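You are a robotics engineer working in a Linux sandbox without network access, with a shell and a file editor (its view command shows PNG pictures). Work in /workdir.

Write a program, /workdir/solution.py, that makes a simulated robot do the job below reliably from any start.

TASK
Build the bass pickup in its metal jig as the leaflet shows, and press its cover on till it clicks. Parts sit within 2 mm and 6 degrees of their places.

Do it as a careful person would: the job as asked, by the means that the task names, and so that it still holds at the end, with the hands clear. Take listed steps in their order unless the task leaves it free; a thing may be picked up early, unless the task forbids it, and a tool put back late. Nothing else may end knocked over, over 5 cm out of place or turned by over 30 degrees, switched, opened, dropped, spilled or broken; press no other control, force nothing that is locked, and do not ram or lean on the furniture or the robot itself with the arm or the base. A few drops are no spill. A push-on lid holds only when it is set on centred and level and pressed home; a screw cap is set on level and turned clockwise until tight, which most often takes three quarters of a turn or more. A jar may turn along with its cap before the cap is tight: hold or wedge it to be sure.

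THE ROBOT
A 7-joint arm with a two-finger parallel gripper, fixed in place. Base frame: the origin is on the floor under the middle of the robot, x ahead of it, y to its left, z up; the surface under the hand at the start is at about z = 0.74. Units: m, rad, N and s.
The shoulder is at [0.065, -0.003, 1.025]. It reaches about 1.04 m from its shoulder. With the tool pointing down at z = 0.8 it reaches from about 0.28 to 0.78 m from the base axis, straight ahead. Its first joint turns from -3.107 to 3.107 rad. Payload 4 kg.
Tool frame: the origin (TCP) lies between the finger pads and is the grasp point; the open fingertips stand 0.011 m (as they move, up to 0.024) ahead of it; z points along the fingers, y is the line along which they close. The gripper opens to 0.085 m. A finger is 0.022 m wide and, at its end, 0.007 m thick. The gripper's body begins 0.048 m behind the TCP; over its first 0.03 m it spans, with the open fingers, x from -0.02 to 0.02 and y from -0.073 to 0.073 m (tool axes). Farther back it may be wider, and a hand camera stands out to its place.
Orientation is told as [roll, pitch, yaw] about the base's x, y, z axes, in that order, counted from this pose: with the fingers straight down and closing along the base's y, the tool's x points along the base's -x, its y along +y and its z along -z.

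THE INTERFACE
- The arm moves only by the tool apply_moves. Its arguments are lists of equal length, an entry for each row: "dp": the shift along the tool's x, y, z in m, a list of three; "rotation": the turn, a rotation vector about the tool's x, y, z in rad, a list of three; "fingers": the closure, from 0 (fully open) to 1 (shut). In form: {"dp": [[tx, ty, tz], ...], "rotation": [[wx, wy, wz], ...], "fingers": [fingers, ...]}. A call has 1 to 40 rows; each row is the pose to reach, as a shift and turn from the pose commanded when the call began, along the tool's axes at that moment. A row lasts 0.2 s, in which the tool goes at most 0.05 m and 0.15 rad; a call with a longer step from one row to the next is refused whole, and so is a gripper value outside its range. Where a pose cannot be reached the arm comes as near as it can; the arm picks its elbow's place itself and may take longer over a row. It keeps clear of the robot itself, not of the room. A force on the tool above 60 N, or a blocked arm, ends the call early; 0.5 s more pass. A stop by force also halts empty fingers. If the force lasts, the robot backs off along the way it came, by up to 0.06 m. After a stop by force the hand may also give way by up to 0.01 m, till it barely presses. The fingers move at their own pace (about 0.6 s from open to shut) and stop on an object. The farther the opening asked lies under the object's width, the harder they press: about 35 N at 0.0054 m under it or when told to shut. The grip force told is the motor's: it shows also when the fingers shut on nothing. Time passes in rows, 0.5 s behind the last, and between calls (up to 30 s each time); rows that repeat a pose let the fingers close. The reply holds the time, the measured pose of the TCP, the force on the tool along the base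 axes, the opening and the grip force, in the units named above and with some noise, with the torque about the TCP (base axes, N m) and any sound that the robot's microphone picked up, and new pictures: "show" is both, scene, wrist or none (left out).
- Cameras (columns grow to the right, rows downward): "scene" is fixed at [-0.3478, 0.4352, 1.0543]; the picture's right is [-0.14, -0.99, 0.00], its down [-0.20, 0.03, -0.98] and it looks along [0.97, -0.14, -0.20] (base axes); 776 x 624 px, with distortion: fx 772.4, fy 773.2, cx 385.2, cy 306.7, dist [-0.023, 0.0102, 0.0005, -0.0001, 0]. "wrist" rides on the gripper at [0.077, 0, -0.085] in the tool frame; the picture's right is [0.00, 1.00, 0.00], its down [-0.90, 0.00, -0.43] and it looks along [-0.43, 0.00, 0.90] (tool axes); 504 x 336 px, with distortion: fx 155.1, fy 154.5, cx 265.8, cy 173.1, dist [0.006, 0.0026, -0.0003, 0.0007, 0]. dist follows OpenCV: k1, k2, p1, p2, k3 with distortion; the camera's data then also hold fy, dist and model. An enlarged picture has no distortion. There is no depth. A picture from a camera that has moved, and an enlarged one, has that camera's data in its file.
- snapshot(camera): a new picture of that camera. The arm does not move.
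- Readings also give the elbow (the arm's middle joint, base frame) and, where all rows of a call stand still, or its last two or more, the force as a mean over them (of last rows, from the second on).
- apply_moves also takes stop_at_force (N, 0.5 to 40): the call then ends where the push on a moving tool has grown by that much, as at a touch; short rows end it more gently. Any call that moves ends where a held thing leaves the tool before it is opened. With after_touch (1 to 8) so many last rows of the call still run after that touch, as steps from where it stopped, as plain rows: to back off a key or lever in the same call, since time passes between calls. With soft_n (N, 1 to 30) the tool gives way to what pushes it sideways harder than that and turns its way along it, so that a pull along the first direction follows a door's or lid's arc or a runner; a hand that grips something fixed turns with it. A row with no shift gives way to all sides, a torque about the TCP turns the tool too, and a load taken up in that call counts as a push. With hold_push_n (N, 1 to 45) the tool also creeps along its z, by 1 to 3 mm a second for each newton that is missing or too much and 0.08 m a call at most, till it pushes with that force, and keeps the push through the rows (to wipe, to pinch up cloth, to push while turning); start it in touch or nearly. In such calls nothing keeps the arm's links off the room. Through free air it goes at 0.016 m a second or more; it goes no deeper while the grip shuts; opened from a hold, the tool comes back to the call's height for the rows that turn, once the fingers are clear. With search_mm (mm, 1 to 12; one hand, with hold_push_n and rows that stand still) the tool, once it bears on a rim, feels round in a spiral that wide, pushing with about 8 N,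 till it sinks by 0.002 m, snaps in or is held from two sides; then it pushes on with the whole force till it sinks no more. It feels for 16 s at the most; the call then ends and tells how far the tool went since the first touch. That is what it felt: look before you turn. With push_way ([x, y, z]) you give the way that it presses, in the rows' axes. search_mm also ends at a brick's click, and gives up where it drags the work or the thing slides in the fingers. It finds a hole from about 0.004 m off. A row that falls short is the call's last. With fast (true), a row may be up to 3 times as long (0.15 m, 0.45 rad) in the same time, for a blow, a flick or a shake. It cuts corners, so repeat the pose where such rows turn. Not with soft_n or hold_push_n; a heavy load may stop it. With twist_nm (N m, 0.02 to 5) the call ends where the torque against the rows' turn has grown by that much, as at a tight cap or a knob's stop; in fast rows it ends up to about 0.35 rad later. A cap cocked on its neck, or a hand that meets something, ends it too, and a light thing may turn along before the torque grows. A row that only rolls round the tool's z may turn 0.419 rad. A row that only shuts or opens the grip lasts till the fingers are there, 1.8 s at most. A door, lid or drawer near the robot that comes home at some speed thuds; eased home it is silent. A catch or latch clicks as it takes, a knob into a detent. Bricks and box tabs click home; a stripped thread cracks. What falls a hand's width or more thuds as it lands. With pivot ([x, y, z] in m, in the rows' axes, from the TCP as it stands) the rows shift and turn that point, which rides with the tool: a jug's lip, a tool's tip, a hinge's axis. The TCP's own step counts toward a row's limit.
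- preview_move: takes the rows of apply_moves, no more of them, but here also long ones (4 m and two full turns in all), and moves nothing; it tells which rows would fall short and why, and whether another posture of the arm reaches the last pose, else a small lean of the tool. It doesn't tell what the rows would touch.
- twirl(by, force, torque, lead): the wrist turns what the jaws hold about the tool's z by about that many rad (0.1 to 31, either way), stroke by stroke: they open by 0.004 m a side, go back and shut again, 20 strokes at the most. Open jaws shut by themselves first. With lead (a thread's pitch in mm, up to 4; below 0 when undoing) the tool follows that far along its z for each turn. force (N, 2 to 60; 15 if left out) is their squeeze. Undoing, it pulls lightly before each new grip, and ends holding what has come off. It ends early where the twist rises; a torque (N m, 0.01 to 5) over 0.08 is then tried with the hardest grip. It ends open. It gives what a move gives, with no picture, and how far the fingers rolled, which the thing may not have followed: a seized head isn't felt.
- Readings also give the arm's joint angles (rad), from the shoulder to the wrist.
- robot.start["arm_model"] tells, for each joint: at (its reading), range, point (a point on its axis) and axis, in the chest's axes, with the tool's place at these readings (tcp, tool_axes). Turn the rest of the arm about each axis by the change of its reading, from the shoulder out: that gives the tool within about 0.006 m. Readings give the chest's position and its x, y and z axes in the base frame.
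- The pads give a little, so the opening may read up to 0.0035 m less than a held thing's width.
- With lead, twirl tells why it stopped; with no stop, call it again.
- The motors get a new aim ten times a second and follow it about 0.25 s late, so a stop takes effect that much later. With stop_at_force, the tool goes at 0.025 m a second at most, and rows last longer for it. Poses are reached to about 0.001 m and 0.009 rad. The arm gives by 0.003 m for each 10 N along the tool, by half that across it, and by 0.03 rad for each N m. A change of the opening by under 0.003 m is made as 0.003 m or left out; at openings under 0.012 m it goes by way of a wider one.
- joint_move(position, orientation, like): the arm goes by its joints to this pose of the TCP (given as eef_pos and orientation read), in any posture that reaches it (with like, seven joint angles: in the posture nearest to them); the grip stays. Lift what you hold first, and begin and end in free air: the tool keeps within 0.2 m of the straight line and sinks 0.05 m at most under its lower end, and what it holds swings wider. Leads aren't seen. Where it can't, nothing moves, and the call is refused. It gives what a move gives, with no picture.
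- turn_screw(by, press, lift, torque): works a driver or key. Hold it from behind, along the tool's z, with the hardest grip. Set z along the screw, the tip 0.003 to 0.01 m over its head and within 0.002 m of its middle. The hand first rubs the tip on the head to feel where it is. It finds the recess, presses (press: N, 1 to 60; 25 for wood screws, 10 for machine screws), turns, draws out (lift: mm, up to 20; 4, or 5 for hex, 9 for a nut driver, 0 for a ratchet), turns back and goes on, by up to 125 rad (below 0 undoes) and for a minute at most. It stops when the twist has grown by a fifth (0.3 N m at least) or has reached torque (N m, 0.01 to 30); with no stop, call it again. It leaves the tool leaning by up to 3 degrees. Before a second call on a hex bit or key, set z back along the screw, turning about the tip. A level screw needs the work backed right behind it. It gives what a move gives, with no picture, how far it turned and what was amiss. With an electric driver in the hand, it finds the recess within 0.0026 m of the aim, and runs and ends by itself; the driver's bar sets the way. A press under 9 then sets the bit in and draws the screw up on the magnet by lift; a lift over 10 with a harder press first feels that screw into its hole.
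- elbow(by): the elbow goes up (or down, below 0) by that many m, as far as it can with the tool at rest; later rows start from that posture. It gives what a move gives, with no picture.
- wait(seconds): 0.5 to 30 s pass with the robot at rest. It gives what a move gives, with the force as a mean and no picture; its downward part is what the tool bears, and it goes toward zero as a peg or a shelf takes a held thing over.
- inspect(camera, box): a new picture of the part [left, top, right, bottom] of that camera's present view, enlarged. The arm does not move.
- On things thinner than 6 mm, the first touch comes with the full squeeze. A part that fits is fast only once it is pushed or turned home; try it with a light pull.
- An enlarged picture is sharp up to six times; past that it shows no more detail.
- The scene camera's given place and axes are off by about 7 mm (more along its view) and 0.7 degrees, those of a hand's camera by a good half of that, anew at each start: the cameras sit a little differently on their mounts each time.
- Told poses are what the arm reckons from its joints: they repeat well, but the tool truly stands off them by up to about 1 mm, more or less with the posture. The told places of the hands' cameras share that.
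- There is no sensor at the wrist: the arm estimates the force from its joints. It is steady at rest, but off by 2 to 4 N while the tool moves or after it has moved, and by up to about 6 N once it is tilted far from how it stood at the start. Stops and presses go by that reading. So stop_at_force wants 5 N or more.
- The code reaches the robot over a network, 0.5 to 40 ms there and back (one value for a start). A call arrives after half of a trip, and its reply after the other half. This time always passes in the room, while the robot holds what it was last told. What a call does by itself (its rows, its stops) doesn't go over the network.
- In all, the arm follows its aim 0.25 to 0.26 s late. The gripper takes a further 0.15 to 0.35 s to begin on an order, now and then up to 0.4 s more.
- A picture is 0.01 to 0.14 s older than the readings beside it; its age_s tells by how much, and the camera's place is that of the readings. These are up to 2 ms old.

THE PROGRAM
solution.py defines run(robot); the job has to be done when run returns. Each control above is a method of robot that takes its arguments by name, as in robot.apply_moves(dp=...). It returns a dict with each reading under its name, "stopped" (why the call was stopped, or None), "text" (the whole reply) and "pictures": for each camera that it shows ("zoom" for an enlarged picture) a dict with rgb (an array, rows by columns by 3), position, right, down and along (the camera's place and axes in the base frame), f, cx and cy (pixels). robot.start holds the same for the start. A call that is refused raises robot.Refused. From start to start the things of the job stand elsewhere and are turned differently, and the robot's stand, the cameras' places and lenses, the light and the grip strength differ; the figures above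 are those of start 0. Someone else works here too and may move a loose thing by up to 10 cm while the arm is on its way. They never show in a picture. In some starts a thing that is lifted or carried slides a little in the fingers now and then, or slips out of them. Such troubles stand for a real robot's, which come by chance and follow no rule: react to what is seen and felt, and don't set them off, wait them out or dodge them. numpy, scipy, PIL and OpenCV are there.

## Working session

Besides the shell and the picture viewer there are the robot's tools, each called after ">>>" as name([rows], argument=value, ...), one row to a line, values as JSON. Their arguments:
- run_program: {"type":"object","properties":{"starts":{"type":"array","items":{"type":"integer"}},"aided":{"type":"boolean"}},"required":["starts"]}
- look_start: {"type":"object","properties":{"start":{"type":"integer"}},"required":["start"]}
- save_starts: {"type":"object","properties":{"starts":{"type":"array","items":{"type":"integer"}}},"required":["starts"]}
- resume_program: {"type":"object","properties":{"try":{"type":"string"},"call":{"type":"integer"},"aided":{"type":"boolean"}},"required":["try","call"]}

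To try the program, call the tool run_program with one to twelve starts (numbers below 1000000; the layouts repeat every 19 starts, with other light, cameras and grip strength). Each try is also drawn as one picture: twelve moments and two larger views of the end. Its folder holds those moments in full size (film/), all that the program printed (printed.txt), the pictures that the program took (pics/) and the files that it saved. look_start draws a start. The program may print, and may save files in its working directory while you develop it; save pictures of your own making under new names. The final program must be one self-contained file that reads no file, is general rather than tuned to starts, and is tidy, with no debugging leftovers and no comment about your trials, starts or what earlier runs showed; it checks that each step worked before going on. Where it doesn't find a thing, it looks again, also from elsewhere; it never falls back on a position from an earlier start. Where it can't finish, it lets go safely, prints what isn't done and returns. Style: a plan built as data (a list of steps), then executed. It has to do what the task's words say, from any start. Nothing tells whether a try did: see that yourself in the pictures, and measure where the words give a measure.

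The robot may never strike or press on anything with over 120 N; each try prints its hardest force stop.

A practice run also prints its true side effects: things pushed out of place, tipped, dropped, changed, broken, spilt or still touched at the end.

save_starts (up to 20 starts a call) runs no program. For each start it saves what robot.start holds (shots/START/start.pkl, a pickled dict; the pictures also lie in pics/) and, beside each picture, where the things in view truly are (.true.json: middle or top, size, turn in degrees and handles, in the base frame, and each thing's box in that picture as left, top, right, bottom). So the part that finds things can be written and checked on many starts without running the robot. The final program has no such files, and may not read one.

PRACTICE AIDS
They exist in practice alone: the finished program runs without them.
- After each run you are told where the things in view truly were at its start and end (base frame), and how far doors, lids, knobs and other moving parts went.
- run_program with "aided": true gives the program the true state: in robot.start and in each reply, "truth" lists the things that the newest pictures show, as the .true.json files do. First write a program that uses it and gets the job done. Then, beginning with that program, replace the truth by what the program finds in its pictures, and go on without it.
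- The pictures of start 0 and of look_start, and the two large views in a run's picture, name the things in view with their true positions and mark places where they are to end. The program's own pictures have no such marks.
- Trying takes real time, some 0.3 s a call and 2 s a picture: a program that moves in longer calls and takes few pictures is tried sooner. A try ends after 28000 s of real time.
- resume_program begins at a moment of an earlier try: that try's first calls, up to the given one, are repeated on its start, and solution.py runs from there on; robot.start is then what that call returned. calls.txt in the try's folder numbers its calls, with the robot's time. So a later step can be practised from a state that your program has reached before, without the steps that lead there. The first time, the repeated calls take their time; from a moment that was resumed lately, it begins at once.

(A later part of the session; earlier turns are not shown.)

```bash
cd /workdir && cat dev/src/e_scene.py dev/src/f_grasp.py
```

```text
# ---------------------------------------------------------------- the mat and the space over it

TABLE_ABOUT = 0.74
OVER_EVERYTHING = 0.31
CELL = 0.01
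RIM = 0.012
LEAFLET_LEAN = 25 * DEG
ELBOW_RADIUS = 0.06
LEAFLET_CARD = np.array([box((-222, 222), (0, 150), (-70, 315))])


class Mat:
    """The green work mat. Its frame lies in the middle of its front edge, y pointing away from the robot."""

    def __init__(self, overviews, z):
        tints = np.concatenate([picture.tint[picture.tint > 0.12] for picture in overviews])
        if len(tints) < 1500:
            raise Trouble("the work mat is not in view")
        self.least_tint, self.z = np.median(tints) - 0.15, z
        spots = np.vstack([p.on_plane(np.argwhere(self.largest_piece(p))[::3, ::-1], z) for p in overviews])
        self.middle = spots.mean(0)
        angle = cv2.minAreaRect(spots[:, :2].astype(np.float32))[2] * DEG
        away = np.arctan2(self.middle[1], self.middle[0]) - np.pi / 2
        turn = spin(away + wrap(4 * (angle - away)) / 4)
        low, high = np.percentile(carry(inv(turn), spots), [0.05, 99.95], axis=0)
        self.pose = turn @ frame(((low[0] + high[0]) / 2, low[1], z))
        self.half_width, self.depth = (high[0] - low[0]) / 2, high[1] - low[1]

    def green(self, picture):
        return picture.tint > self.least_tint

    def largest_piece(self, picture):
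        pieces, _ = ndimage.label(ndimage.binary_opening(self.green(picture), iterations=2))
        return pieces == np.bincount(pieces[pieces > 0], minlength=2).argmax()

    def margin(self, points):
        """How far points lie inside the mat's edges."""
        x, y, _ = np.moveaxis(carry(inv(self.pose), points), -1, 0)
        return np.minimum(self.half_width - abs(x), np.minimum(y, self.depth - y))

    def at(self, x, y, height=0.0):
        return self.pose @ frame((x, y, height))


def find_leaflet(picture, mat):
    """The pose of the leaflet's card, which leans back from the straight line where it hides the mat."""
    across = np.arange(0.01 - mat.half_width, mat.half_width - 0.01, 0.004)
    x, y = np.meshgrid(across, np.arange(0.2, 0.6, MM), indexing="ij")
    wide = ndimage.binary_opening(~ndimage.binary_fill_holes(mat.largest_piece(picture)), disc(6))
    hidden = picture.sample(wide, carry(mat.pose, np.stack([x, y, 0 * x + 3 * MM], -1)))
    ends = np.c_[x[:, 0], y[0, hidden.argmax(1)]][hidden.any(1)]
    lines = (abs((ends - end) @ [-np.sin(yaw), np.cos(yaw)]) < 4 * MM
             for end in ends[::4] for yaw in np.arange(-35, 36) * DEG)
    foot = ends[max(lines, key=np.sum, default=[])]
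    if len(foot) < 60:
        raise Trouble("the leaflet is not in view")
    slope, offset = np.polyfit(*foot.T, 1)
    middle = (foot[0, 0] + foot[-1, 0]) / 2
    return mat.at(middle, slope * middle + offset) @ spin(np.arctan(slope)) @ frame(turn=(-LEAFLET_LEAN, 0, 0))


class Room:
    """The space that the hand may use: wherever the camera has seen through to the mat, and straight above
    the mat, but for the leaflet. Low down it takes in the table's rim; higher up, things may overhang."""

    def __init__(self, mat, overviews, things):
        self.leaflet = find_leaflet(max(overviews, key=lambda p: carry(inv(mat.pose), p.camera[:3, 3])[1]), mat)
        self.table, self.corner = mat.z, mat.at(-mat.half_width - 0.1, -0.3)
        ticks = [np.arange(0, span, CELL) for span in (2 * mat.half_width + 0.2, mat.depth + 0.3, 0.42)]
        cells = carry(inv(mat.pose) @ self.corner, np.stack(np.meshgrid(*ticks, indexing="ij"), -1))
        x, _, z = np.moveaxis(cells, -1, 0)
        inside = mat.half_width - abs(x)
        free = inside > np.select([z < 0.095, z < OVER_EVERYTHING - 0.04], [-RIM, 0.055], 0.0)
        for picture in overviews:
            eye = carry(inv(mat.pose), picture.camera[:3, 3])
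            behind = eye + (cells - eye) * eye[2] / np.maximum(eye[2] - cells[..., 2:], CELL)
            # Seen from above an edge of the mat, whatever hangs over the rim also hides that edge.
            by_edge = (abs(x - eye[0]) < 0.07) & (inside > -RIM) & (z < 0.2)
            behind[by_edge, 0] = np.clip(behind[by_edge, 0], 0.006 - mat.half_width, mat.half_width - 0.006)
            covered = mat.largest_piece(picture) | picture.silhouettes(things, 3 * MM)
            covered = ndimage.binary_fill_holes(ndimage.binary_closing(covered, disc(4)))
            free |= picture.sample(covered, carry(mat.pose, behind))
        free = np.logical_or.accumulate(free) & np.logical_or.accumulate(free[::-1])[::-1]    # nothing floats
        self.distance = (ndimage.distance_transform_edt(free) - ndimage.distance_transform_edt(~free)) * CELL

    def clearance(self, points):
        cells = carry(inv(self.corner), points).T / CELL
        from_sides = ndimage.map_coordinates(self.distance, cells, order=1, mode="nearest").min() - 0.7 * CELL
        return min(from_sides, box_distance(LEAFLET_CARD, carry(inv(self.leaflet), points)))

    def leeway(self, tool, body):
        """The clearance of the elbow and of some points that ride with the tool."""
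        return min(self.clearance(carry(tool, body)), self.clearance(forearm(tool)[None, :3, 3]) - ELBOW_RADIUS)


# ---------------------------------------------------------------- finding things

SEARCH_CELL = 1.25 * MM
LEAST_QUALITY = {JIG: 0.35, BLOCK: 0.55, COVER: 0.37, BASEPLATE: 0.41, BOBBIN: 0.42, BAR: 0.68, BAR_ON_SIDE: 0.68,
                 LYING_POLE: 0.42, POLE: 0.52}
LEAST_QUALITY_PERCHED = {COVER: 0.38, BASEPLATE: 0.4, BOBBIN: 0.42, BAR: 0.5, POLE: 0.35}
LEAST_SUPPORT = {COVER: 0.22, BASEPLATE: 0.18, BOBBIN: 0.27, BAR: 0.25, BAR_ON_SIDE: 0.25, LYING_POLE: 0.22, POLE: 0.35}
LOOSE_SHAPES = (BLOCK, COVER, BASEPLATE, BOBBIN, BAR, BAR_ON_SIDE, LYING_POLE, POLE)


def outline_matches(picture, shape, z, where, count):
    """The likeliest level poses of a shape with its foot at z and its middle within a mask of the picture."""
    top = z + shape.outline[0, 2]
    spots = picture.on_plane(np.argwhere(where)[:, ::-1], top)
    if not len(spots):
        return []
    reach = norm(shape.outline[:, :2], axis=1).max() + 4 * SEARCH_CELL
    low, high = spots.min(0) - reach, spots.max(0) + reach
    x, y = np.meshgrid(np.arange(low[0], high[0], SEARCH_CELL), np.arange(low[1], high[1], SEARCH_CELL))
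    grid = np.stack([x, y, 0 * x + top], -1)
    blur = max(0.1, 0.4 * SEARCH_CELL / picture.pixel_size(frame(spots.mean(0))))
    flat = cv2.remap(cv2.GaussianBlur(picture.tones, (0, 0), blur), picture.project(grid).astype(np.float32), None,
                     cv2.INTER_LINEAR, borderMode=cv2.BORDER_REPLICATE)
    field = edge_field(flat, 0.7).ravel()
    inside = picture.sample(where, grid)
    inside &= (grid[..., :2] > low[:2] + reach - MM).all(2) & (grid[..., :2] < high[:2] - reach + MM).all(2)
    cells = np.flatnonzero(inside)
    if not len(cells):
        return []
    outline = shape.outline[::len(shape.outline) // 48 + 1]
    yaws = np.arange(0, np.pi, 2 * SEARCH_CELL / reach) if shape is not POLE else [0.0]
    scores = []
    for yaw in yaws:
        steps = np.rint(carry(spin(yaw), outline[:, :3])[:, :2] / SEARCH_CELL).astype(int) @ [1, x.shape[1]]
        ways = ((outline[:, 3] + 1j * outline[:, 4]) * np.exp(1j * yaw)) ** 2
        scores.append((field[cells[:, None] + steps] @ ways.conj().astype(field.dtype)).real / len(outline))
    score, best_yaw, places = np.max(scores, 0), np.argmax(scores, 0), grid.reshape(-1, 3)[cells]
    poses = []
    while len(poses) < count and score.max() > 0.2:
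        i = score.argmax()
        poses.append(frame((*places[i, :2], z), (0, 0, yaws[best_yaw[i]])))
        score[norm(places - places[i], axis=1) < 8 * MM] = 0
    return poses


def beside_outline(picture, thing, offset):
    """The points in view that lie this far outside a thing's outline."""
    outline = thing.shape.outline
    points = carry(thing.pose, outline[:, :3] + offset * np.cross(outline[:, 3:], [0, 0, 1.0]))
    return points[picture.shows(points)]


def mean_at(picture, image, points):
    return picture.sample(image, points).sum() / max(1, len(points))


def in_view(picture, thing):
    return picture.shows(carry(thing.pose, thing.shape.outline[:, :3])).mean()


def pole_fit(picture, guess, leeway, blockers=()):
    """Fits an upright pole, turned to face the camera as its close-up drawing does."""
    away = guess[:2, 3] - picture.camera[:2, 3]
    guess = frame(guess[:3, 3], (0, 0, np.arctan2(away[1], away[0])))
    edges = POLE_TOP if picture.pixel_size(guess) < 0.55 * MM else POLE.edges
    guess = best_guess(picture, edges, shifted(guess, 1.5 * leeway[0], leeway[0] / 2), 0.3 * MM, blockers)
    return fit([picture], edges, guess, leeway, blockers=blockers)


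def fit_held(picture, part):
    """Fits a part that is in the fingers, where it can have slid along the pads or turned between them.

    It counts as having slid only if that agrees clearly better with the picture."""
    edges = POLE_IN_HAND if part.shape is POLE else part.shape.edges
    pose, quality = fit([picture], edges, part.pose, slack(1, 1, 0.3, 0.5, 0.7, 0.5), COARSE[2:])
    sunk = fit([picture], edges, part.pose, slack(2, 1, 2, 0.5, 3, 0.5), COARSE[1:] + FINE[2:])
    if sunk[1] > quality + 0.03 and sunk[0][2, 3] < pose[2, 3] - 0.5 * MM:
        dbg('  sunk', sv(inv(part.pose) @ pose), round(quality, 2), '->', sv(inv(part.pose) @ sunk[0]), round(sunk[1], 2))  #DBG
        pose, quality = sunk
    if quality < 0.55:
        pinch = picture.tool @ rise(0.018)
        slides = [pinch @ frame((x * MM, 0, z * MM), (0, pitch * DEG, 0)) @ inv(pinch) @ part.pose
                  for x in range(-8, 9) for z in np.arange(-4.5, 9.1, 1.5) for pitch in range(-15, 16, 5)]
        guess = best_guess(picture, edges, slides, 0.6 * MM)
        slid = fit([picture], edges, guess, slack(1, 1, 1.5, 1, 4, 1), COARSE[2:])
        dbg('  slid', sv(inv(part.pose) @ pose), round(quality, 2), '->', sv(inv(part.pose) @ slid[0]), round(slid[1], 2))  #DBG
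        if slid[1] > quality + 0.08:
            return slid
    return pose, quality


def confirm(picture, mat, shape, guess, known=(), height_doubt=0.5):
    """The thing that stands on the mat near a guessed pose, if the picture bears it out: by its edges,
    by the mat all round it and none within it, and by its being dark if it should be."""
    if shape is POLE:
        pose, quality = pole_fit(picture, guess, slack(1, 1, 0, 0, 0, 0))
    else:
        guess = best_guess(picture, shape.edges, shifted(guess, 3 * MM, 1.5 * MM), 0.8 * MM)
        pose, quality = fit([picture], shape.edges, guess, slack(2, 2, height_doubt, 0, 0, 3), COARSE[1:])
    thing, green, light = Thing(shape, pose), mat.green(picture), picture.tones[..., 0]
    inside, outside = beside_outline(picture, thing, -2 * MM), beside_outline(picture, thing, 4 * MM)
    outside = outside[~picture.sample(picture.silhouettes([*known, thing], MM) & ~green, outside)]
    ends = picture.agreement(pose, shape.outline[abs(shape.outline[:, 4]) > 0.7]).mean()
    good = (quality > LEAST_QUALITY[shape] and in_view(picture, thing) > 0.7
            and mean_at(picture, green, inside) < 0.25 and mean_at(picture, green, outside) > 0.35)
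    if shape.kind in (BAR, BOBBIN):
        good = good and ends > 0.25 and mean_at(picture, light, inside) < 1.5 * mean_at(picture, light, outside)
    if shape is LYING_POLE:
        good = good and ends > 0.25 and mean_at(picture, light, inside) > 1.2 * mean_at(picture, light, outside)
    if shape.kind is BAR or shape is LYING_POLE:
        good = good and mean_at(picture, green, outside) > 0.78
    TRACE.append((shape.name, pose, quality, mean_at(picture, green, inside), mean_at(picture, green, outside), in_view(picture, thing), mean_at(picture, light, inside) / (1e-6 + mean_at(picture, light, outside)), ends, good, shape.size[2]))  #DBG
    return thing if good else None


def gone(picture, mat, thing):
    """Whether the picture shows the bare mat where a thing was."""
    inside = beside_outline(picture, thing, -2.5 * MM)
    return len(inside) > len(thing.shape.outline) / 3 and mean_at(picture, mat.green(picture), inside) > 0.5


TRACE = []  #DBG


def unexplained(picture, mat, things):
    """The pixels over the mat that show neither the mat, the hand nor one of the things."""
    odd = ~mat.green(picture) & ~picture.silhouettes(things, 1.5 * MM)
    spots = picture.on_plane(np.argwhere(odd)[:, ::-1], mat.z + 0.015)
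    odd[odd] = (mat.margin(spots) > -RIM) & picture.shows(spots)
    return odd


def poles_in_holes(picture, bobbin):
    """The poles that stand in a loose bobbin's holes."""
    poles, light = [], picture.tones[..., 0]
    for x in COLUMNS:
        guess = bobbin.pose @ frame((x * MM, 0, 0))
        if picture.pixel_size(guess) < 0.7 * MM:
            pose, quality = pole_fit(picture, guess, slack(0.4, 0.4, 0, 0, 0, 0), [bobbin])
            top, rim = beside_outline(picture, Thing(POLE, pose), -2 * MM), beside_outline(picture, bobbin, -2 * MM)
            brightness = mean_at(picture, light, top) / (1e-6 + mean_at(picture, light, rim))
            TRACE.append(("pole in hole", pose, quality, 0, 1, 1, brightness, 1, quality > LEAST_QUALITY[POLE] and brightness > 1.1))  #DBG
            if quality > LEAST_QUALITY[POLE] and brightness > 1.1:
                poles.append(Thing(POLE, pose))
    return poles


def detect(picture, mat, known):
    """The loose things that a picture shows on the mat, apart from the known ones."""
    found = []
    odd = unexplained(picture, mat, known)
    pixel = picture.pixel_size(frame(picture.on_plane(picture.size[None] / 2, mat.z)[0]))
    pieces, _ = ndimage.label(ndimage.binary_opening(mat.green(picture), iterations=2))
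    areas = np.bincount(pieces.ravel())[pieces] * pixel ** 2
    open_mat = (pieces > 0) & (areas > 0.015 ** 2)    # not just through a hole
    from_mat = ndimage.distance_transform_edt(~open_mat) * pixel
    odd |= (pieces > 0) & ~open_mat & ~picture.silhouettes(known, 1.5 * MM)
    for shape in LOOSE_SHAPES:
        where = odd & (from_mat > shape.size[1] / 4) & (from_mat < shape.size[1] + 0.01)
        for guess in outline_matches(picture, shape, mat.z, where, 12 if shape is POLE else 4):
            if picture.sample(odd, carry(guess, shape.outline[:, :3] * [0.8, 0.8, 1])).mean() > 0.5:
                thing = confirm(picture, mat, shape, guess, known + found)
                if thing:
                    found += [thing] + (poles_in_holes(picture, thing) if shape is BOBBIN else [])
                    odd &= ~picture.silhouettes([thing], 1.5 * MM)
    return found


def along_sight(picture, shape, guess):
    """The poses that look much like a level one in this picture: nearer or farther, and leaning."""
    centre, eye = guess @ rise(shape.outline[0, 2]), picture.camera[:3, 3]
    sight = (eye - centre[:3, 3]) / (eye - centre[:3, 3])[2]
    slides = np.array([frame(sight * height) for height in np.arange(-22, 23, 1.5) * MM])
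    rolls, pitches = (np.arange(-32, 33, 8) * DEG if size > 0.02 else [0] for size in shape.size[1::-1])
    tilts = np.array([frame(turn=(roll, pitch, 0)) for roll in rolls for pitch in pitches])
    return (slides[:, None] @ centre @ tilts @ inv(centre) @ guess).reshape(-1, 4, 4)


def joint_support(views, shape, poses):
    """For each pose, how well two of the pictures bear out a shape's sides and both of its ends."""
    edges = shape.pattern[::len(shape.pattern) // 90 + 1]
    across = abs(edges[:, 4]) > 0.7
    groups = (edges[~across], edges[across & (edges[:, 0] > 0)], edges[across & (edges[:, 0] < 0)])
    sides, *ends = np.array([[picture.support(field, poses, group) for picture, field in views] for group in groups])
    return np.sort(0.6 * sides + 0.4 * np.minimum(*ends), axis=0)[-2]


def perched(thing, mat, others):
    """Whether a thing rests on one of the others. The cover is hollow, and a pole may stick in a hole."""
    points = skins([thing])
    over_mat = points[:, 2].min() - mat.z
    gaps = np.array([other.gap(points) for other in others])
    solid = [thing.shape is not COVER and not (thing.shape is POLE and other.shape is not JIG) for other in others]
    stands_out = thing.shape is not POLE or min(other.gap([thing.top[:3, 3]]) for other in others) > 6 * MM
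    return ((over_mat > 3 * MM or slant(thing.pose) > 6 * DEG) and stands_out
            and gaps.min() < 2.5 * MM and gaps[solid].min(initial=over_mat) > -2.5 * MM)


def right_tone(pictures, mat, thing):
    """Whether a thing's spine is as light or as dark, against the mat, as it should be."""
    spine = carry(thing.pose, thing.shape.outline[:, :3] * [0.8, 0, 1])
    tone = np.median([mean_at(p, p.tones[..., 0], spine[p.shows(spine)]) / np.median(p.tones[mat.green(p), 0])
                      for p in pictures])
    dbg('  tone', round(tone, 2))  #DBG
    return tone > 1.2 if thing.shape is COVER else tone < 1.3 or thing.shape.kind in (BASEPLATE, POLE)


def find_perched(pictures, mat, kind, known):
    """The part of a kind, if any, that several pictures agree on as resting on one of the known things."""
    views, rated = [(picture, picture.new_edges(known if kind in (POLE, BAR) else [])) for picture in pictures], []
    count, scales = (40, FINE) if kind is POLE else (6, COARSE)
    for shape in (shape for shape in LOOSE_SHAPES if shape.kind is kind):
        for picture, height in itertools.product(pictures, (0.012, 0.036)):
            for guess in outline_matches(picture, shape, mat.z + height, ~mat.green(picture), count):
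                poses = along_sight(picture, shape, guess)
                scores = joint_support(views, shape, poses)
                rated += [(scores[i], Thing(shape, poses[i])) for i in np.argsort(-scores)[:8]]
    on_mat = []
    for score, thing in sorted(rated, key=lambda pair: -pair[0]):
        if score < LEAST_SUPPORT[thing.shape]:
            break
        if not twin(thing, known) and all(norm(thing.top[:3, 3] - other.top[:3, 3]) > 0.02 for other in on_mat):
            leeway = slack(1.5, 1.5, 1.5, *(5 * (thing.shape.size[1::-1] > 0.02)), 4)
            thing.pose, quality = fit(pictures, thing.shape.edges, thing.pose, leeway, scales, known)
            dbg('  cand', thing.shape.size[2], round(score, 2), round(quality, 2), sv(thing.pose), perched(thing, mat, known))  #DBG
            if (quality > LEAST_QUALITY_PERCHED[kind] and perched(thing, mat, known)
                    and right_tone(pictures, mat, thing)):
                return thing
            if abs(thing.pose[2, 3] - mat.z) < 3 * MM:
                on_mat.append(thing)
    return None


def twin(thing, others):
    """The one of the others that is the same thing, seen another time."""
    return next((other for other in others if other.shape.kind is thing.shape.kind
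                 and min(other.gap([thing.middle]), thing.gap([other.middle])) < 3 * MM), None)


def piece_of(thing, others):
    """Whether a thing lies within a wider one, and so is only a piece of that. A pole may stand in a hole."""
    wider = [other for other in others if other.shape.size[1] > thing.shape.size[1] + 5 * MM]
    depths = [box_distance(other.shape.bounds[None], carry(inv(other.pose), [thing.middle])) for other in wider]
    return thing.shape is not POLE and min(depths, default=0) < 0


def find_jig(pictures, mat):
    """The jig, at whatever height the table turns out to be; its x axis runs to the robot's right."""
    for offset, picture in itertools.product((0, 0.012, -0.012), pictures):
        where = unexplained(picture, mat, []) & (ndimage.distance_transform_edt(~mat.green(picture)) > 20)
        for guess in outline_matches(picture, JIG, mat.z + offset, where, 2):
            jig = confirm(picture, mat, JIG, guess, height_doubt=8)
            if jig and in_view(picture, jig) > 0.9:
                yaw = heading(mat.pose) + wrap(2 * (heading(jig.pose) - heading(mat.pose))) / 2
                return Thing(JIG, frame((*jig.pose[:2, 3], mat.z), (0, 0, yaw)))
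    raise Trouble("the jig is not in view")


# ---------------------------------------------------------------- choosing a grasp

CARRY_HEIGHT = 0.052
REGRASPING = 4              # the cost of a grasp in which a part cannot be set in
NOT_RIGHTING = 25           # the cost of a grasp in which a fallen part can be moved, but not set upright


@dataclass
class Grasp:
    thing: Thing
    tool: np.ndarray        # the tool's pose as the fingers shut
    shape: Shape            # the shape in which the thing is to be put down
    grip: np.ndarray        # that shape's pose in the tool's frame
    width: float
    opening: float
    cost: float
    square: bool            # whether the pads lie flat on the faces by which it goes into the jig


@dataclass
class Push:
    thing: Thing
    tool: np.ndarray        # the tool's pose as the push begins
    shift: np.ndarray
    opening: float = 0.0


@functools.cache
def ways_to_grasp(shape):
    """Every way for the hand to come at a shape, each with its cost, the plainest first."""
    yaws, rolls = (range(0, 360, 15), [0]) if shape is POLE else ((0, 180), range(-20, 21, 4))
    pitches = range(-40 if shape is shape.kind else -24, 57, 8)
    slides = (-0.75, 0, 0.75) if shape is POLE else (-1, -0.5, 0, 0.5, 1)
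    ways = []
    for hold, yaw, slide, pitch, roll, spare in itertools.product(shape.holds, yaws, slides, pitches, rolls, (12, 6)):
        cost = (4 * (hold is not shape.holds[0]) + 2.5 * abs(slide) + abs(pitch) / 5 + abs(roll) / 2
                + 2 * (abs(pitch) > 8 or roll != 0) + (12 - spare) / 3)
        fingers = (frame((slide * hold.slide, 0, 0), (roll * DEG, 0, 0)) @ frame(turn=(0, pitch * DEG, 0))
                   @ rise(tip_reach(hold.width)) @ FINGERS_DOWN)
        ways.append((cost, hold, spin(yaw * DEG), fingers, spare * MM))
    return sorted(ways, key=lambda way: way[0])


def fingertip_height(part, hold, tool, spare, around, table):
    """The cost of the best height for the fingers, and that height, counted from the tool pose; or None.

    They must clear the table, other things and the part's other faces, and still get a bite of the pinched ones."""
    boxes = np.vstack([hand_boxes(hold.width + spare), finger_boxes(hold.width + 4 * MM)[:4]])
    tips = np.vstack([corners(tip) for tip in (*boxes[:2], *boxes[-4:-2])])
    lowest = table + 0.3 * MM - carry(tool, tips)[:, 2].min()
    heights = np.unique(np.maximum(lowest, np.arange(-4, 14) * MM))
    upward = part.pose[:3, 2] @ tool[:3, :3]
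    faces = carry(inv(tool) @ part.pose @ hold.pose, hold.faces) - heights[:, None, None, None] * upward
    bites = np.minimum(11 * MM - abs(faces[..., 0]), tip_reach(hold.width) - faces[..., 2]).max(2).min(1)
    found, doubt = [], 2 * MM if part.middle[2] > table + 5 * MM else 0    # a perched part's height is less sure
    for height, bite in zip(heights[bites > 1.5 * MM][::-1], bites[bites > 1.5 * MM][::-1]):
        gap = hand_gap(boxes, part.above(height) @ tool, around)
        if gap < MM or hand_gap(boxes, part.above(height) @ tool, skins([part])) < 0.6 * MM:
            break
        bite -= doubt
        cost = (abs(height - max(0, lowest)) / 1.5 + max(0, 4 * MM - gap)
                + max(0, 4.5 * MM - bite) + 8 * max(0, 2.5 * MM - bite))
        found.append((cost / MM, height))
    return min(found, default=None)


def can_stand(grip, width):
    """Whether a part that is held like this can be set flat on the mat without the hand's touching it."""
    points = hand_points(width)
    behind_tips = np.maximum(0, tip_reach(width) - points[:, 2])
    return (carry(inv(grip), points)[:, 2] > 0.8 * MM + 0.1 * behind_tips).all()


def best_grasp(thing, others, room, wanted_yaw, failed, serves, ceiling=np.inf):
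    """The plainest way to take a thing that keeps the hand clear of the others and of the room, or None.

    Tool poses like those that have failed are shunned, and so are grasps that do not serve to set the part in.
    A fallen part is best taken so that it can be set upright."""
    around = skins(others)
    around = around[norm(around - thing.pose[:3, 3], axis=1) < 0.2]
    best = None
    for cost, hold, turn, fingers, spare in ways_to_grasp(thing.shape):
        if cost >= ceiling:
            break
        part = Thing(thing.shape, thing.pose @ turn)
        tool = part.pose @ hold.pose @ fingers
        if not (reachable(tool, ROLL_LIMIT - 0.15) and reachable(rise(CARRY_HEIGHT + 0.004) @ tool, ROLL_LIMIT - 0.15)):
            continue
        cost += 0.4 * abs(posture(tool)[5] - wanted_yaw) + 4 * (not reachable(tool, ROLL_LIMIT - 0.4))
        cost += 6 * sum(apart(tool, other) < 0.015 and norm(to_vector(inv(other) @ tool)[3:]) < 0.3 for other in failed)
        found = cost < ceiling and fingertip_height(part, hold, tool, spare, around, room.table)
        if not found:
            continue
        tool = part.above(found[1]) @ tool
        body = hand_points(hold.width + spare)
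        leeway = min(room.leeway(rise(height) @ tool, body) for height in (0, CARRY_HEIGHT / 2, CARRY_HEIGHT))
        cost += found[0] + max(0, 0.018 - leeway) / 0.004
        shape, grip = part.shape, inv(tool) @ part.pose
        square = shape is shape.kind and hold is shape.holds[0] and abs(grip[1, 2]) < 0.01
        if shape is not shape.kind:
            if abs(fingers[2, 1]) < 0.01 and can_stand(grip @ shape.righting, hold.width):
                shape, grip = shape.kind, grip @ shape.righting
            else:
                cost += NOT_RIGHTING
        if leeway > MM and cost < ceiling:
            grasp = Grasp(thing, tool, shape, grip, hold.width, hold.width + spare, cost, square)
            grasp.cost += REGRASPING * (square and not serves(grasp))
            if grasp.cost < ceiling:
                best, ceiling = grasp, grasp.cost
    return best


def pushes(thing, others, room):
    """The ways, the plainest first, in which the shut fingers can slide a thing over the mat."""
    around, own = skins(others), skins([thing])
    leans, bearings, yaws = np.array([(0, 20, 30, 40), (90, -90, 0, 180), (180, 90, -90, 0)]) * DEG
    for length, lean, bearing, yaw in itertools.product((0.04, 0.07), leans, bearings, yaws):
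        way = thing.pose @ spin(bearing)
        tool = fingertips_on(way @ frame((0, 0, 1.5 * MM + 0.012 * np.sin(lean)), (0, lean, 0)) @ spin(yaw))
        behind = (frame(-back * way[:3, 0]) @ tool for back in np.arange(0.01, 0.1, MM))
        tool = next(tool for tool in behind if hand_gap(hand_boxes(0), tool, own) > 3 * MM)
        shifts = [frame(share * length * way[:3, 0]) for share in np.linspace(0, 1, 6)]
        tools = [shift @ tool for shift in shifts] + [rise(CARRY_HEIGHT) @ tool, rise(CARRY_HEIGHT) @ shifts[-1] @ tool]
        if (all(reachable(tool, ROLL_LIMIT - 0.15) and room.leeway(tool, hand_points(0)) > MM
                and hand_gap(hand_boxes(0), tool, around) > 4 * MM for tool in tools)
                and all(Thing(thing.shape, shift @ thing.pose).gap(around) > 5 * MM for shift in shifts[1:])):
            yield Push(thing, tool, shifts[-1])
```

```bash
cd /workdir && cat dev/src/c_arm.py dev/src/d_calib.py dev/dbg.py dev/x_chaos.py dev/lg.sh dev/pics.py dev/ed.py
```

```text
# ---------------------------------------------------------------- the arm

SHOULDER = np.array([0.06, 0.0, 1.025])
UPPER_ARM, FOREARM, WRIST_BEHIND_TCP = 0.4208, 0.3143, 0.3095
REACH = 0.72
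ROLL_LIMIT = 2.9


def posture(tool):
    """A tool pose as place, lean and yaw; the yaw is counted as the last joint would wind to it."""
    axis = np.cross([0, 0, -1.0], tool[:3, 2])
    lean = axis / np.sinc(slant(tool) / np.pi)
    yaw = heading(frame(turn=-lean) @ tool @ FINGERS_DOWN)
    return np.r_[tool[:3, 3], lean[:2], neutral_yaw(tool) + wrap(yaw - neutral_yaw(tool))]


def from_posture(p):
    return frame(p[:3], (p[3], p[4], 0)) @ spin(p[5]) @ FINGERS_DOWN


def wrist_centre(tool):
    return carry(tool, (0, 0, -WRIST_BEHIND_TCP))


def neutral_yaw(tool):
    """The yaw at which the last joint is in the middle of its range, with the tool at this place."""
    x, y, _ = wrist_centre(tool) - SHOULDER
    return np.arctan2(y, x) - np.pi


def forearm(tool):
    """The forearm's pose: from the elbow, z to the wrist, y across the plane in which the arm bends.

    Left to itself, the arm keeps its shoulder, its elbow and the tool's axis in one plane."""
    span = min(norm(wrist_centre(tool) - SHOULDER), REACH)
    out = (wrist_centre(tool) - SHOULDER) / norm(wrist_centre(tool) - SHOULDER)
    down = tool[:3, 2] - (tool[:3, 2] @ out) * out
    down /= norm(down)
    dip = np.arccos(min(1.0, (span ** 2 + FOREARM ** 2 - UPPER_ARM ** 2) / (2 * span * FOREARM)))
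    z, x = np.cos(dip) * out + np.sin(dip) * down, np.cos(dip) * down - np.sin(dip) * out
    return np.vstack([np.c_[x, np.cross(z, x), z, wrist_centre(tool) - FOREARM * z], [0, 0, 0, 1]])


def reachable(tool, roll_limit=ROLL_LIMIT):
    """Whether the arm gets to a tool pose with none of its wrist's joints at an end."""
    if not 0.25 < norm(wrist_centre(tool) - SHOULDER) < REACH or slant(tool) > 64 * DEG or tool[2, 2] > 0:
        return False
    wrist = forearm(tool)[:3, :3].T @ tool[:3, :3]
    yaw = posture(tool)[5] - neutral_yaw(tool)
    roll = yaw + wrap(np.arctan2(wrist[1, 0], -wrist[1, 1]) - yaw)
    return wrist[2, 2] > np.cos(1.97) and max(abs(yaw), abs(roll)) < roll_limit


def within_reach(tool):
    """The tool at the same place, leaning outward as far as the arm needs to get there."""
    x, y, _ = tool[:3, 3] - SHOULDER
    for lean in np.arange(0, 46, 2) * DEG:
        leaning = frame(tool[:3, 3], lean * np.array([y, -x, 0]) / np.hypot(x, y)) @ frame(-tool[:3, 3]) @ tool
        if norm(wrist_centre(leaning) - SHOULDER) < REACH - 0.004:
            break
    return leaning


def at_height(tool, z):
    return rise(z - tool[2, 3]) @ tool


def between(start, end, stride, turn=0.12):
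    """Evenly spaced tool poses from one to another, without the first."""
    a, b = posture(start), posture(end)
    count = int(max(norm((b - a)[:3]) / stride, (norm((b - a)[3:5]) + abs((b - a)[5])) / turn)) + 1
    return [from_posture(a + (b - a) * (i + 1) / count) for i in range(count)]


def path(stations, stride):
    """The rows that lead from the first of some tool poses through the others, with a pause at each."""
    return [row for a, b in zip(stations, stations[1:]) for row in between(a, b, stride) + [b]]


class Arm:
    """Moves the hand and takes pictures with its camera."""

    def __init__(self, robot):
        self.robot = robot
        self.asked = FULL_OPENING               # the opening that the fingers go to in every move
        self.heard = []
        self.take_readings(robot.start)
        self.aim = self.pose                    # the commanded pose, from which a call's rows count
        self.lens = robot.start["pictures"]["wrist"]
        self.mount = inv(self.pose) @ told_pose(self.lens)

    def take_readings(self, reply):
        turn = Rotation.from_euler("xyz", reply["orientation"]).as_rotvec()
        self.pose = frame(reply["eef_pos"], turn) @ FINGERS_DOWN
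        self.opening = max(reply["width"], 0.0)
        self.force = np.array(reply["wrist_force"])
        self.joints, self.stopped = reply["joint angles"], reply["stopped"]
        if "heard" in reply:
            self.heard.append(str(reply["heard"]))

    def send(self, rows, in_touch=False, **options):
        """Goes through tool poses, one to a row, till the last one or a stop."""
        for first in range(0, len(rows), 40):
            batch = rows[first:first + 40]
            moves = np.array([to_vector(inv(self.aim) @ row) for row in batch])
            reply = self.robot.apply_moves(dp=moves[:, :3].tolist(), rotation=moves[:, 3:].tolist(),
                                           fingers=[1 - float(self.asked) / FULL_OPENING] * len(moves), **options)
            self.take_readings(reply)
            lag = to_vector(inv(batch[-1]) @ self.pose)
            strayed = not in_touch and (norm(lag[:3]) > 2.5 * MM or norm(lag[3:]) > DEG)
            if self.stopped or strayed or "now the measured one" in reply["text"]:
                self.aim = self.pose
                return
            self.aim = batch[-1] if in_touch else batch[-1] @ to_pose(lag / 5)

    def move(self, *stations, stride=0.025, **options):
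        self.send(path([self.aim, *stations], stride), **options)

    def keep_elbow_up(self):
        if abs(self.joints[2]) > 0.5:
            self.take_readings(self.robot.elbow(by=0.4))
            self.aim = self.pose

    def feel_for_hole(self):
        self.send([self.aim] * 3, hold_push_n=8, search_mm=3)
        self.aim = self.pose

    def set_opening(self, opening):
        self.asked = min(opening, FULL_OPENING)
        self.send([self.aim] * 3, in_touch=True)

    def look(self, points=None):
        """A picture that just takes in the points, or else the whole view."""
        full = np.array(self.lens["rgb"].shape[1::-1], float)
        low, high = np.zeros(2), full
        if points is not None:
            seen = carry(inv(self.pose @ self.mount), points)
            pixels = self.lens["f"] * seen[:, :2] / np.maximum(seen[:, 2:], 0.01) + [self.lens["cx"], self.lens["cy"]]
            low, high = np.clip(pixels.min(0), 0, full), np.clip(pixels.max(0), 0, full)
        size = full * np.clip(((high - low + 6) / full).max(), 1 / 6, 1)
        corner = np.clip((low + high - size) / 2, 0, full - size)
        reply = self.robot.inspect(camera="wrist", box=[int(edge) for edge in (*corner, *(corner + size))])
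        return Picture(reply["pictures"]["zoom"], self)


# ---------------------------------------------------------------- calibration

MOUNT_LEEWAY = slack(4, 4, 9, 0.7, 0.7, 0.7)
READING_LEEWAY = slack(0.25, 0.25, 0.25, 0.05, 0.05, 0.05)


def calibrate(arm, jig, pictures):
    """Finds the camera's true place on the hand, and the jig's, from several views of the jig.

    The jig's height is known already."""
    views = []
    for picture in pictures:
        guess = best_guess(picture, JIG.edges, shifted(jig.pose, 16 * MM, 2 * MM, 20 * MM), MM)
        pose, quality = fit([picture], JIG.edges, guess, slack(2, 2, 3, 1, 1, 2), COARSE[1:])
        if quality > 0.35:
            views.append((picture, JIG.edges[picture.shows(carry(pose, JIG.edges[:, :3]))], inv(picture.camera) @ pose))
    if len(views) < 4:
        raise Trouble("the jig is not clear enough in the pictures")

    def unpack(x):
        mount, pose = arm.mount @ to_pose(x[:6]), jig.pose @ frame(x[6:9], (0, 0, x[9]))
        strays = x[10:].reshape(-1, 6)
        return mount, pose, [inv(view[0].tool @ to_pose(stray) @ mount) @ pose for view, stray in zip(views, strays)]

    leeway = np.r_[MOUNT_LEEWAY, slack(20, 20, 0.02, 0, 0, 5)[[0, 1, 2, 5]], np.tile(READING_LEEWAY, len(views))]
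    found, seen_from = np.zeros(len(leeway)), [view[2] for view in views]
    for scale, tolerance in ((0.3 * MM, 20 * MM), (0.4 * MM, 0.4 * MM), (0.25 * MM, 0.25 * MM), (0.2 * MM, 0.2 * MM)):
        matches = [picture.match(pose, edges, scale) for (picture, edges, _), pose in zip(views, seen_from)]

        def residuals(x):
            poses = unpack(found + x)[2]
            errors, weights = zip(*(picture.misfit(pose, edges, matched, tolerance)
                                    for (picture, edges, _), pose, matched in zip(views, poses, matches)))
            return (np.r_[np.concatenate(errors) / EDGE_NOISE, (found + x) / leeway],
                    np.r_[np.concatenate(weights), np.ones(len(leeway))])

        found = found + least_squares(residuals, len(leeway), 3)
        seen_from = unpack(found)[2]
    print('strays',np.round(found[10:].reshape(-1,6)*1e3,2).tolist(), 'mount',np.round(found[:6]*1e3,2))  #DBG
    arm.mount, jig.pose, _ = unpack(found)



# ---- development harness
import pickle, traceback, builtins, time as _time
np.set_printoptions(precision=2, suppress=True, linewidth=200)
_LOG = dict(log=[], states=[], truth=[]); _OUT = []; _CALLS = [0]
def sv(T):
    v = to_vector(T); return np.r_[v[:3] / MM, v[3:] / DEG]
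def dbg(*a, keep=None):
    _OUT.append(f'[{_CALLS[0]}/p{len(_LOG["log"])}] ' + ' '.join(str(x) for x in a))
    if keep is not None:
        _LOG.update(mount=keep.arm.mount, jig=keep.jig.pose, loose=[(t.shape.name, t.pose) for t in keep.loose])
def print(*a):
    dbg('PRINT', *a)
    if not str(a[0]).startswith('strays'): builtins.print(*a)
_look = Arm.look
def _logged_look(self, points=None):
    p = _look(self, points); _CALLS[0] += 1
    _LOG['log'].append(dict(tag='over' if points is None else 'zoom', tool=p.tool, opening=p.opening, f=p.f, cx=p.centre[0] + .5, cy=p.centre[1] + .5, call=_CALLS[0]))
    _LOG.setdefault('m0', self.mount); _LOG['mount'] = self.mount
    return p
Arm.look = _logged_look
_take = Arm.take_readings
def _logged_take(self, reply):
    _take(self, reply); _CALLS[0] += hasattr(self, 'aim')
    if reply.get('stopped') or 'heard' in reply or 'short' in reply['text']: dbg('   !', reply.get('stopped'), reply.get('heard'), reply['text'][:300].split('time:')[0].replace('\n', ' | '))
    if 'truth' in reply: _LOG['truth'].append((_CALLS[0], reply['truth']))
Arm.take_readings = _logged_take
_run = run
def run(robot):
    t0 = _time.time()
    try: _run(robot)
    except Exception: dbg(traceback.format_exc()); builtins.print(traceback.format_exc()[-400:])
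    finally:
        dbg('real time', round(_time.time() - t0), 'cpu', round(_time.process_time()))
        open('dbg.txt', 'w').write('\n'.join(_OUT) + '\n'); pickle.dump(_LOG, open('log.pkl', 'wb'))

# ---- practice only: lets parts go on purpose while they are carried
_go = Builder.go; _ST = dict(rng=None, done={})
def _chaos_go(self, *stations, **options):
    arm = self.arm
    if self.held and not options and self.seat:
        if _ST['rng'] is None: _ST['rng'] = np.random.default_rng(int(abs(self.jig.pose[0, 3]) * 1e8))
        rng = _ST['rng']; rows = path([arm.aim, *stations], 0.025)
        to_jig = apart(rows[-1] @ self.held.grip, self.jig.pose) < 0.04
        if self.seat.name not in _ST['done'] and to_jig and 3 < len(rows) < 40:
            _ST['done'][self.seat.name] = 1
            if rng.random() < (_CHAOS[0] if self.held.shape is POLE else _CHAOS[1]):
                near = [i for i, r in enumerate(rows) if apart(r @ self.held.grip, self.jig.pose) < 0.12]
                k = int(rng.choice(near if rng.random() < _CHAOS[2] else range(len(rows)))); k = max(0, k - 2)
                rows = (rows + [rows[-1]] * 4)[:k + 4]
                moves = np.array([to_vector(inv(arm.aim) @ r) for r in rows]); w = 1 - min(.085, self.held.width + .008) / .085
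                arm.take_readings(arm.robot.apply_moves(dp=moves[:, :3].tolist(), rotation=moves[:, 3:].tolist(), fingers=[1] * k + [w] * 4))
                arm.aim = arm.pose; arm.stopped = 'left the tool'; arm.asked = 0
                dbg('CHAOS', self.seat.name, sv(inv(self.jig.pose) @ self.in_hand().pose)); self.mind_grip()
    _go(self, *stations, **options)
Builder.go = _chaos_go
_CHAOS = (0.2, 0.85, 0.7)
#!/bin/bash
# key events of a run
grep "CHAOS\|retrieve\|PRINT T\|PRINT N\|cand.*True\|aside\|Error\|real time\|look.*None${2:+\\|$2}" /workdir/runs/$1/dbg.txt | sed -E 's/Trying to set in//; s/(\.[0-9])[0-9]/\1/g; s/  +/ /g; s/\[ /[/g' | cut -c1-${W:-120}
import sys,glob
sys.path.insert(0,'/workdir/dev')
from mont import *
# usage: pics.py run:n,n,... [cols]
ims=[];lab=[]
for a in sys.argv[1:]:
    run,ns=a.split(':'); F=sorted(glob.glob(f'/workdir/runs/{run}/pics/*_zoom.png'),key=lambda f:int(f.split('/')[-1].split('_')[0]))
    for n in ns.split(','):
        ims.append(cv2.imread(F[int(n)-1])); lab.append(f'{run} p{n}')
mont(ims,min(len(ims),3 if len(ims)<=9 else 4),'/workdir/v/a.png',(504,336) if len(ims)<=9 else (420,280),lab)
def sub(f,*pairs):
    f='/workdir/dev/src/'+f; s=open(f).read()
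    for a,b in zip(pairs[::2],pairs[1::2]):
        assert s.count(a)==1,(f,a,s.count(a)); s=s.replace(a,b)
    open(f,'w').write(s)
def cut(f,a,b,new):
    f='/workdir/dev/src/'+f; s=open(f).read(); assert s.count(a)==1,(f,a,s.count(a)); i=s.index(a); j=s.index(b,i+1) if b else len(s)
    open(f,'w').write(s[:i]+new+s[j:])
```

```bash
cd /workdir && dev/lg.sh 029_start44 | tail -25; echo; grep -n "cover" -A60 runs/029_start44/dbg.txt | grep -v "cand\|travel" | tail -70 | head -45 | cut -c1-170; ls runs/029_start44; cat dev/q1.py; cat dev/p4.py dev/rp2.py
```

```text
[419/p96] cand 0.02 0.2 0.5 [431.3 329.5 749.2 5.0 20.8 133.6] True
[419/p96] cand 0.02 0.2 0.6 [430.1 330.2 750.1 9.3 21.0 134.0] True
[419/p96] cand 0.02 0.2 0.6 [430.2 330.1 750.1 9.2 21.0 134.0] True
[419/p96] cand 0.02 0.2 0.4 [431.8 328.6 751.4 2.0 22.4 132.4] True
[419/p96] cand 0.02 0.2 0.4 [430.6 328.1 753.4 7.6 29.3 132.3] True
[419/p96] cand 0.02 0.2 0.3 [436.4 332.3 755.3 -3.6 7.2 134.1] True
[419/p96] cand 0.02 0.2 0.3 [435.9 332.4 755.9 -3.0 7.8 133.9] True
[419/p96] cand 0.02 0.2 0.2 [440.3 331.7 768.9 -13.2 11.2 136.6] True
[419/p96] cand 0.02 0.2 0.2 [424.7 335.3 771.7 38.2 16.3 130.6] True
[419/p96] cand 0.02 0.2 0.2 [441.2 332.9 769.3 -14.3 6.3 137.2 ] True
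[419/p96] cand 0.02 0.2 0.2 [424.5 335.6 773. 38.3 14.4 131.9] True
[419/p96] cand 0.02 0.2 0.2 [441.3 333.2 769.6 -14.3 5.1 137.5] True
[419/p96] cand 0.02 0.2 0.2 [425.1 332.9 774.2 35.2 25.0 132.6] True
[419/p96] cand 0.02 0.2 0.1 [427.1 338.1 772.8 36.4 6.2 133.3] True
[419/p96] cand 0.02 0.2 0.2 [425.3 332.6 772.7 33.6 25.4 132.4] True
[419/p96] retrieve cover [433.5 334.4 762.3 0. 0. -44.8] None
[432/p99] PRINT the cover: the cover does not go in.
[440/p101] PRINT the cover: the cover does not go in.
[448/p103] PRINT the cover: the cover does not go in.
[455/p105] PRINT the cover: the cover does not go in.
[462/p107] PRINT the cover: the cover does not go in.
[469/p109] PRINT the cover: the cover does not go in.
[473/p109] aside [366.0 256.0 739.8 0. 0. -44.7] 1.2 [-1. 0.2 4.5]
[477/p109] PRINT Not done: set in the cover; press the cover till it clicks; take the hand away.
[477/p109] real time 1779 cpu 227

398-[428/p98] guide [ 0.08  0.01 -0.02  0.   -0.    0.04] 0.66
399-[428/p98] off [-0.46 -0.19 29.4   0.01 -0.71  0.29]
400-[430/p99]   slid [-0.34  0.07 -0.3  -0.04  0.63  0.15] 0.33 -> [ -9.49  -0.07 -10.53  -0.4    9.16  -0.3 ] 0.37
401-[430/p99] held [-0.34  0.07 -0.3  -0.04  0.63  0.15] 0.33
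402-[430/p99] guide [ 0.48  0.22 -0.02 -0.   -0.    0.05] 0.65
403-[430/p99] off [-0.07 -0.05 22.1  -0.32  0.45 -0.2 ]
404-[431/p99] lower 16.5 short 2.3 [0.37 0.8 ] [-1.2  0.1  3. ] None
405-[432/p99] felt [ 1.87 -0.98 19.    0.6  -0.01  0.89] [1.9 4.2 5.7] None
406:[432/p99] PRINT Trying to set in the cover: the cover does not go in.
408-[436/p100]   slid [ 0.02  0.01 -0.14  0.06  0.06 -0.02] 0.36 -> [-9.02 -0.04 -9.98  0.06  8.36 -0.01] 0.34
409-[436/p100] held [ 0.02  0.01 -0.14  0.06  0.06 -0.02] 0.36
410-[436/p100] guide [ 0.36  0.25 -0.01  0.   -0.    0.05] 0.68
411-[436/p100] off [-0.41  0.37 29.24 -0.08  0.21  0.02]
412-[438/p101]   slid [ 0.06  0.   -0.05 -0.02 -0.06 -0.  ] 0.32 -> [-9.32  0.03 -9.73  0.44  8.77  0.25] 0.35
413-[438/p101] held [ 0.06  0.   -0.05 -0.02 -0.06 -0.  ] 0.32
414-[438/p101] guide [ 0.42 -0.02 -0.02  0.   -0.   -0.  ] 0.68
415-[438/p101] off [-0.4   0.71 22.3  -0.1   0.27  0.06]
416-[439/p101] lower 16.5 short 2.2 [-0.14  0.27] [-0.6 -0.3  4.1] None
417-[440/p101] felt [ 1.7  -0.92 18.7   0.41  0.15  0.75] [2.  6.  6.7] None
418:[440/p101] PRINT Trying to set in the cover: the cover does not go in.
420-[444/p102]   slid [ 0.02 -0.01 -0.01 -0.03 -0.   -0.03] 0.34 -> [ -8.99  -0.06 -10.27   0.52   6.56  -0.14] 0.37
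421-[444/p102] held [ 0.02 -0.01 -0.01 -0.03 -0.   -0.03] 0.34
422-[444/p102] guide [ 0.18  0.13 -0.01  0.   -0.   -0.01] 0.69
423-[444/p102] off [-0.19  0.14 29.58  0.15  0.09 -0.25]
424-[446/p103]   slid [ 0.03 -0.03  0.03 -0.1  -0.13 -0.01] 0.34 -> [-9.49  0.04 -9.81  0.15  9.   -0.05] 0.31
425-[446/p103] held [ 0.03 -0.03  0.03 -0.1  -0.13 -0.01] 0.34
426-[446/p103] guide [ 0.44 -0.05  0.    0.   -0.   -0.07] 0.66
427-[446/p103] off [-0.2   0.36 22.8   0.05 -0.04 -0.2 ]
428-[447/p103] lower 16.5 short 4.6 [0.12 1.13] [-1.5 -0.5  7.2] None
429-[448/p103]    ! stopped in row 3: it sank and bears again, or is held from two sides; the commanded pose is now the measured one None 
430-[448/p103] felt [-1.98 -0.85 19.2   0.16 -0.67 -0.14] [ 0.8 -0.6 -0.9] stopped in row 3: it sank and bears again, or is held from two sides; the commanded pose is now
431:[448/p103] PRINT Trying to set in the cover: the cover does not go in.
433-[451/p104]   slid [-0.04  0.04 -0.01  0.07  0.15 -0.02] 0.36 -> [ -8.98   0.08 -10.05   0.32   8.35  -0.13] 0.33
434-[451/p104] held [-0.04  0.04 -0.01  0.07  0.15 -0.02] 0.36
435-[451/p104] guide [-0.05  0.26 -0.    0.   -0.   -0.03] 0.7
436-[451/p104] off [-0.54 -0.35 29.2  -0.05 -0.12 -0.21]
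437-[453/p105]   slid [ 0.1  -0.03 -0.02 -0.04 -0.12  0.02] 0.32 -> [ -8.87  -0.03 -10.12   0.13   5.96  -0.11] 0.29
438-[453/p105] held [ 0.1  -0.03 -0.02 -0.04 -0.12  0.02] 0.32
439-[453/p105] guide [ 0.18  0.09 -0.03  0.   -0.   -0.09] 0.68
440-[453/p105] off [ 0.1  -0.15 22.2  -0.09 -0.24 -0.12]
441-[454/p105] lower 16.5 short 2.1 [-0.2   0.41] [-1.7 -1.5  3.9] None
442-[455/p105]    ! stopped in row 3: it sank and bears again, or is held from two sides; the commanded pose is now the measured one None 
443-[455/p105] felt [-0.53 -1.94 19.21  1.29 -0.14 -0.06] [ 2.6  0.1 -0.5] stopped in row 3: it sank and bears again, or is held from two sides; the commanded pose is now
444:[455/p105] PRINT Trying to set in the cover: the cover does not go in.
446-[458/p106]   slid [-0.13  0.03 -0.02  0.02  0.14 -0.01] 0.35 -> [ -8.81  -0.01 -10.21   0.01   5.44  -0.12] 0.34
calls.txt
dbg.txt
film
film.png
log.pkl
pics
printed.txt
solution.py
from p4 import *
for run in sys.argv[1:]:
    D,pic,mat,jig,over,T,room=setup(run)
    t=min(T,key=lambda t:norm(t.pose[:2,3]-[.122,.454]))
    P(run,'hw',round(mat.half_width,3),'pole',sv(t.pose)[:2],'in mat',(carry(inv(mat.pose),t.pose[:3,3])*1e3).round(),'n poles',sum(t.shape is POLE for t in T))
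    t=Thing(POLE,frame((.122,.454,mat.z)))
    g=best_grasp(t,[jig],room,-45*DEG,[],lambda g:True); P('  ',show(t,g,mat), g and round(room.leeway(g.tool,hand_points(g.opening))*1e3,1))
    P('   clearance by height',[round(room.clearance(np.array([[.122,.454,.74+h]]))*1e3) for h in (.01,.03,.06,.09,.12,.15,.2,.25,.3)])
from rp2 import *
import builtins
P=builtins.print
def setup(run):
    D,pic,mat,jig,over=load2(run)
    S={s.name:s.kind for s in LOOSE_SHAPES}
    T=[Thing(S[n],p) for n,p in D['loose']]
    return D,pic,mat,jig,over,T,Room(mat,over,T+[jig])
class Open:
    table=.74
    def clearance(self,p): return 1
def show(t,g,mat):
    if not g: return 'NONE'
    return f'c{g.cost:.1f} sl{slant(g.tool)/DEG:.0f} yaw{posture(g.tool)[5]/DEG:.0f} w{g.width/MM:.0f}+{(g.opening-g.width)/MM:.0f} reach{norm(wrist_centre(g.tool)-SHOULDER):.3f} sq{int(g.square)}'
if __name__=='__main__':
  for run in sys.argv[1:]:
    D,pic,mat,jig,over,T,room=setup(run)
    P('==',run,'hw',round(mat.half_width,3),'depth',round(mat.depth,3))
    if run=='015_start0':
        b=next(t for t in T if t.shape is BASEPLATE); b.pose=frame((.454,.690,.74),(0,0,-163*DEG))
    for t in T:
        if not t.shape.holds: continue
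        oth=[o for o in T+[jig] if o is not t]
        g=best_grasp(t,oth,room,-45*DEG,[])
        if not g or g.cost>5:
            g2=best_grasp(t,oth,Open(),-45*DEG,[])
            P(' ',t.shape.name[:4],carry(inv(mat.pose),t.pose[:3,3])[:2].round(3)*1000,'r',round(norm(t.pose[:2,3]),3),show(t,g,mat),'| open:',show(t,g2,mat))
from rp import *
import solution
def load2(run):
    D=pickle.load(open(f'runs/{run}/log.pkl','rb')); a=FakeArm(); a.mount=D['mount']
    F=sorted(glob.glob(f'runs/{run}/pics/*_zoom.png'),key=lambda f:int(f.split('/')[-1].split('_')[0]))
    def pic(n):
        l=D['log'][n-1]; a.pose,a.opening=l['tool'],l['opening']; p=Picture({**l,'rgb':cv2.imread(F[n-1])[...,::-1].copy()},a); p.call=l['call']; return p
    over=[pic(i+1) for i,l in enumerate(D['log'][:16]) if l['tag']=='over']
    jig=Thing(JIG,D['jig']); return D,pic,Mat(over,jig.pose[2,3]),jig,over
def truth_at(D,call):
    tr=next((tr for c,tr in D['truth'] if c>call),[]); T=[]
    for t in (tr['things'] if isinstance(tr,dict) else tr):
        for n,S in NAMES.items():
            if n in t['name']: T.append(Thing(S,frame((*t['centre'][:2],t['foot_top_z'][0]),(0,0,(t['yaw']+90*(S is BLOCK))*DEG))))
    return T
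```

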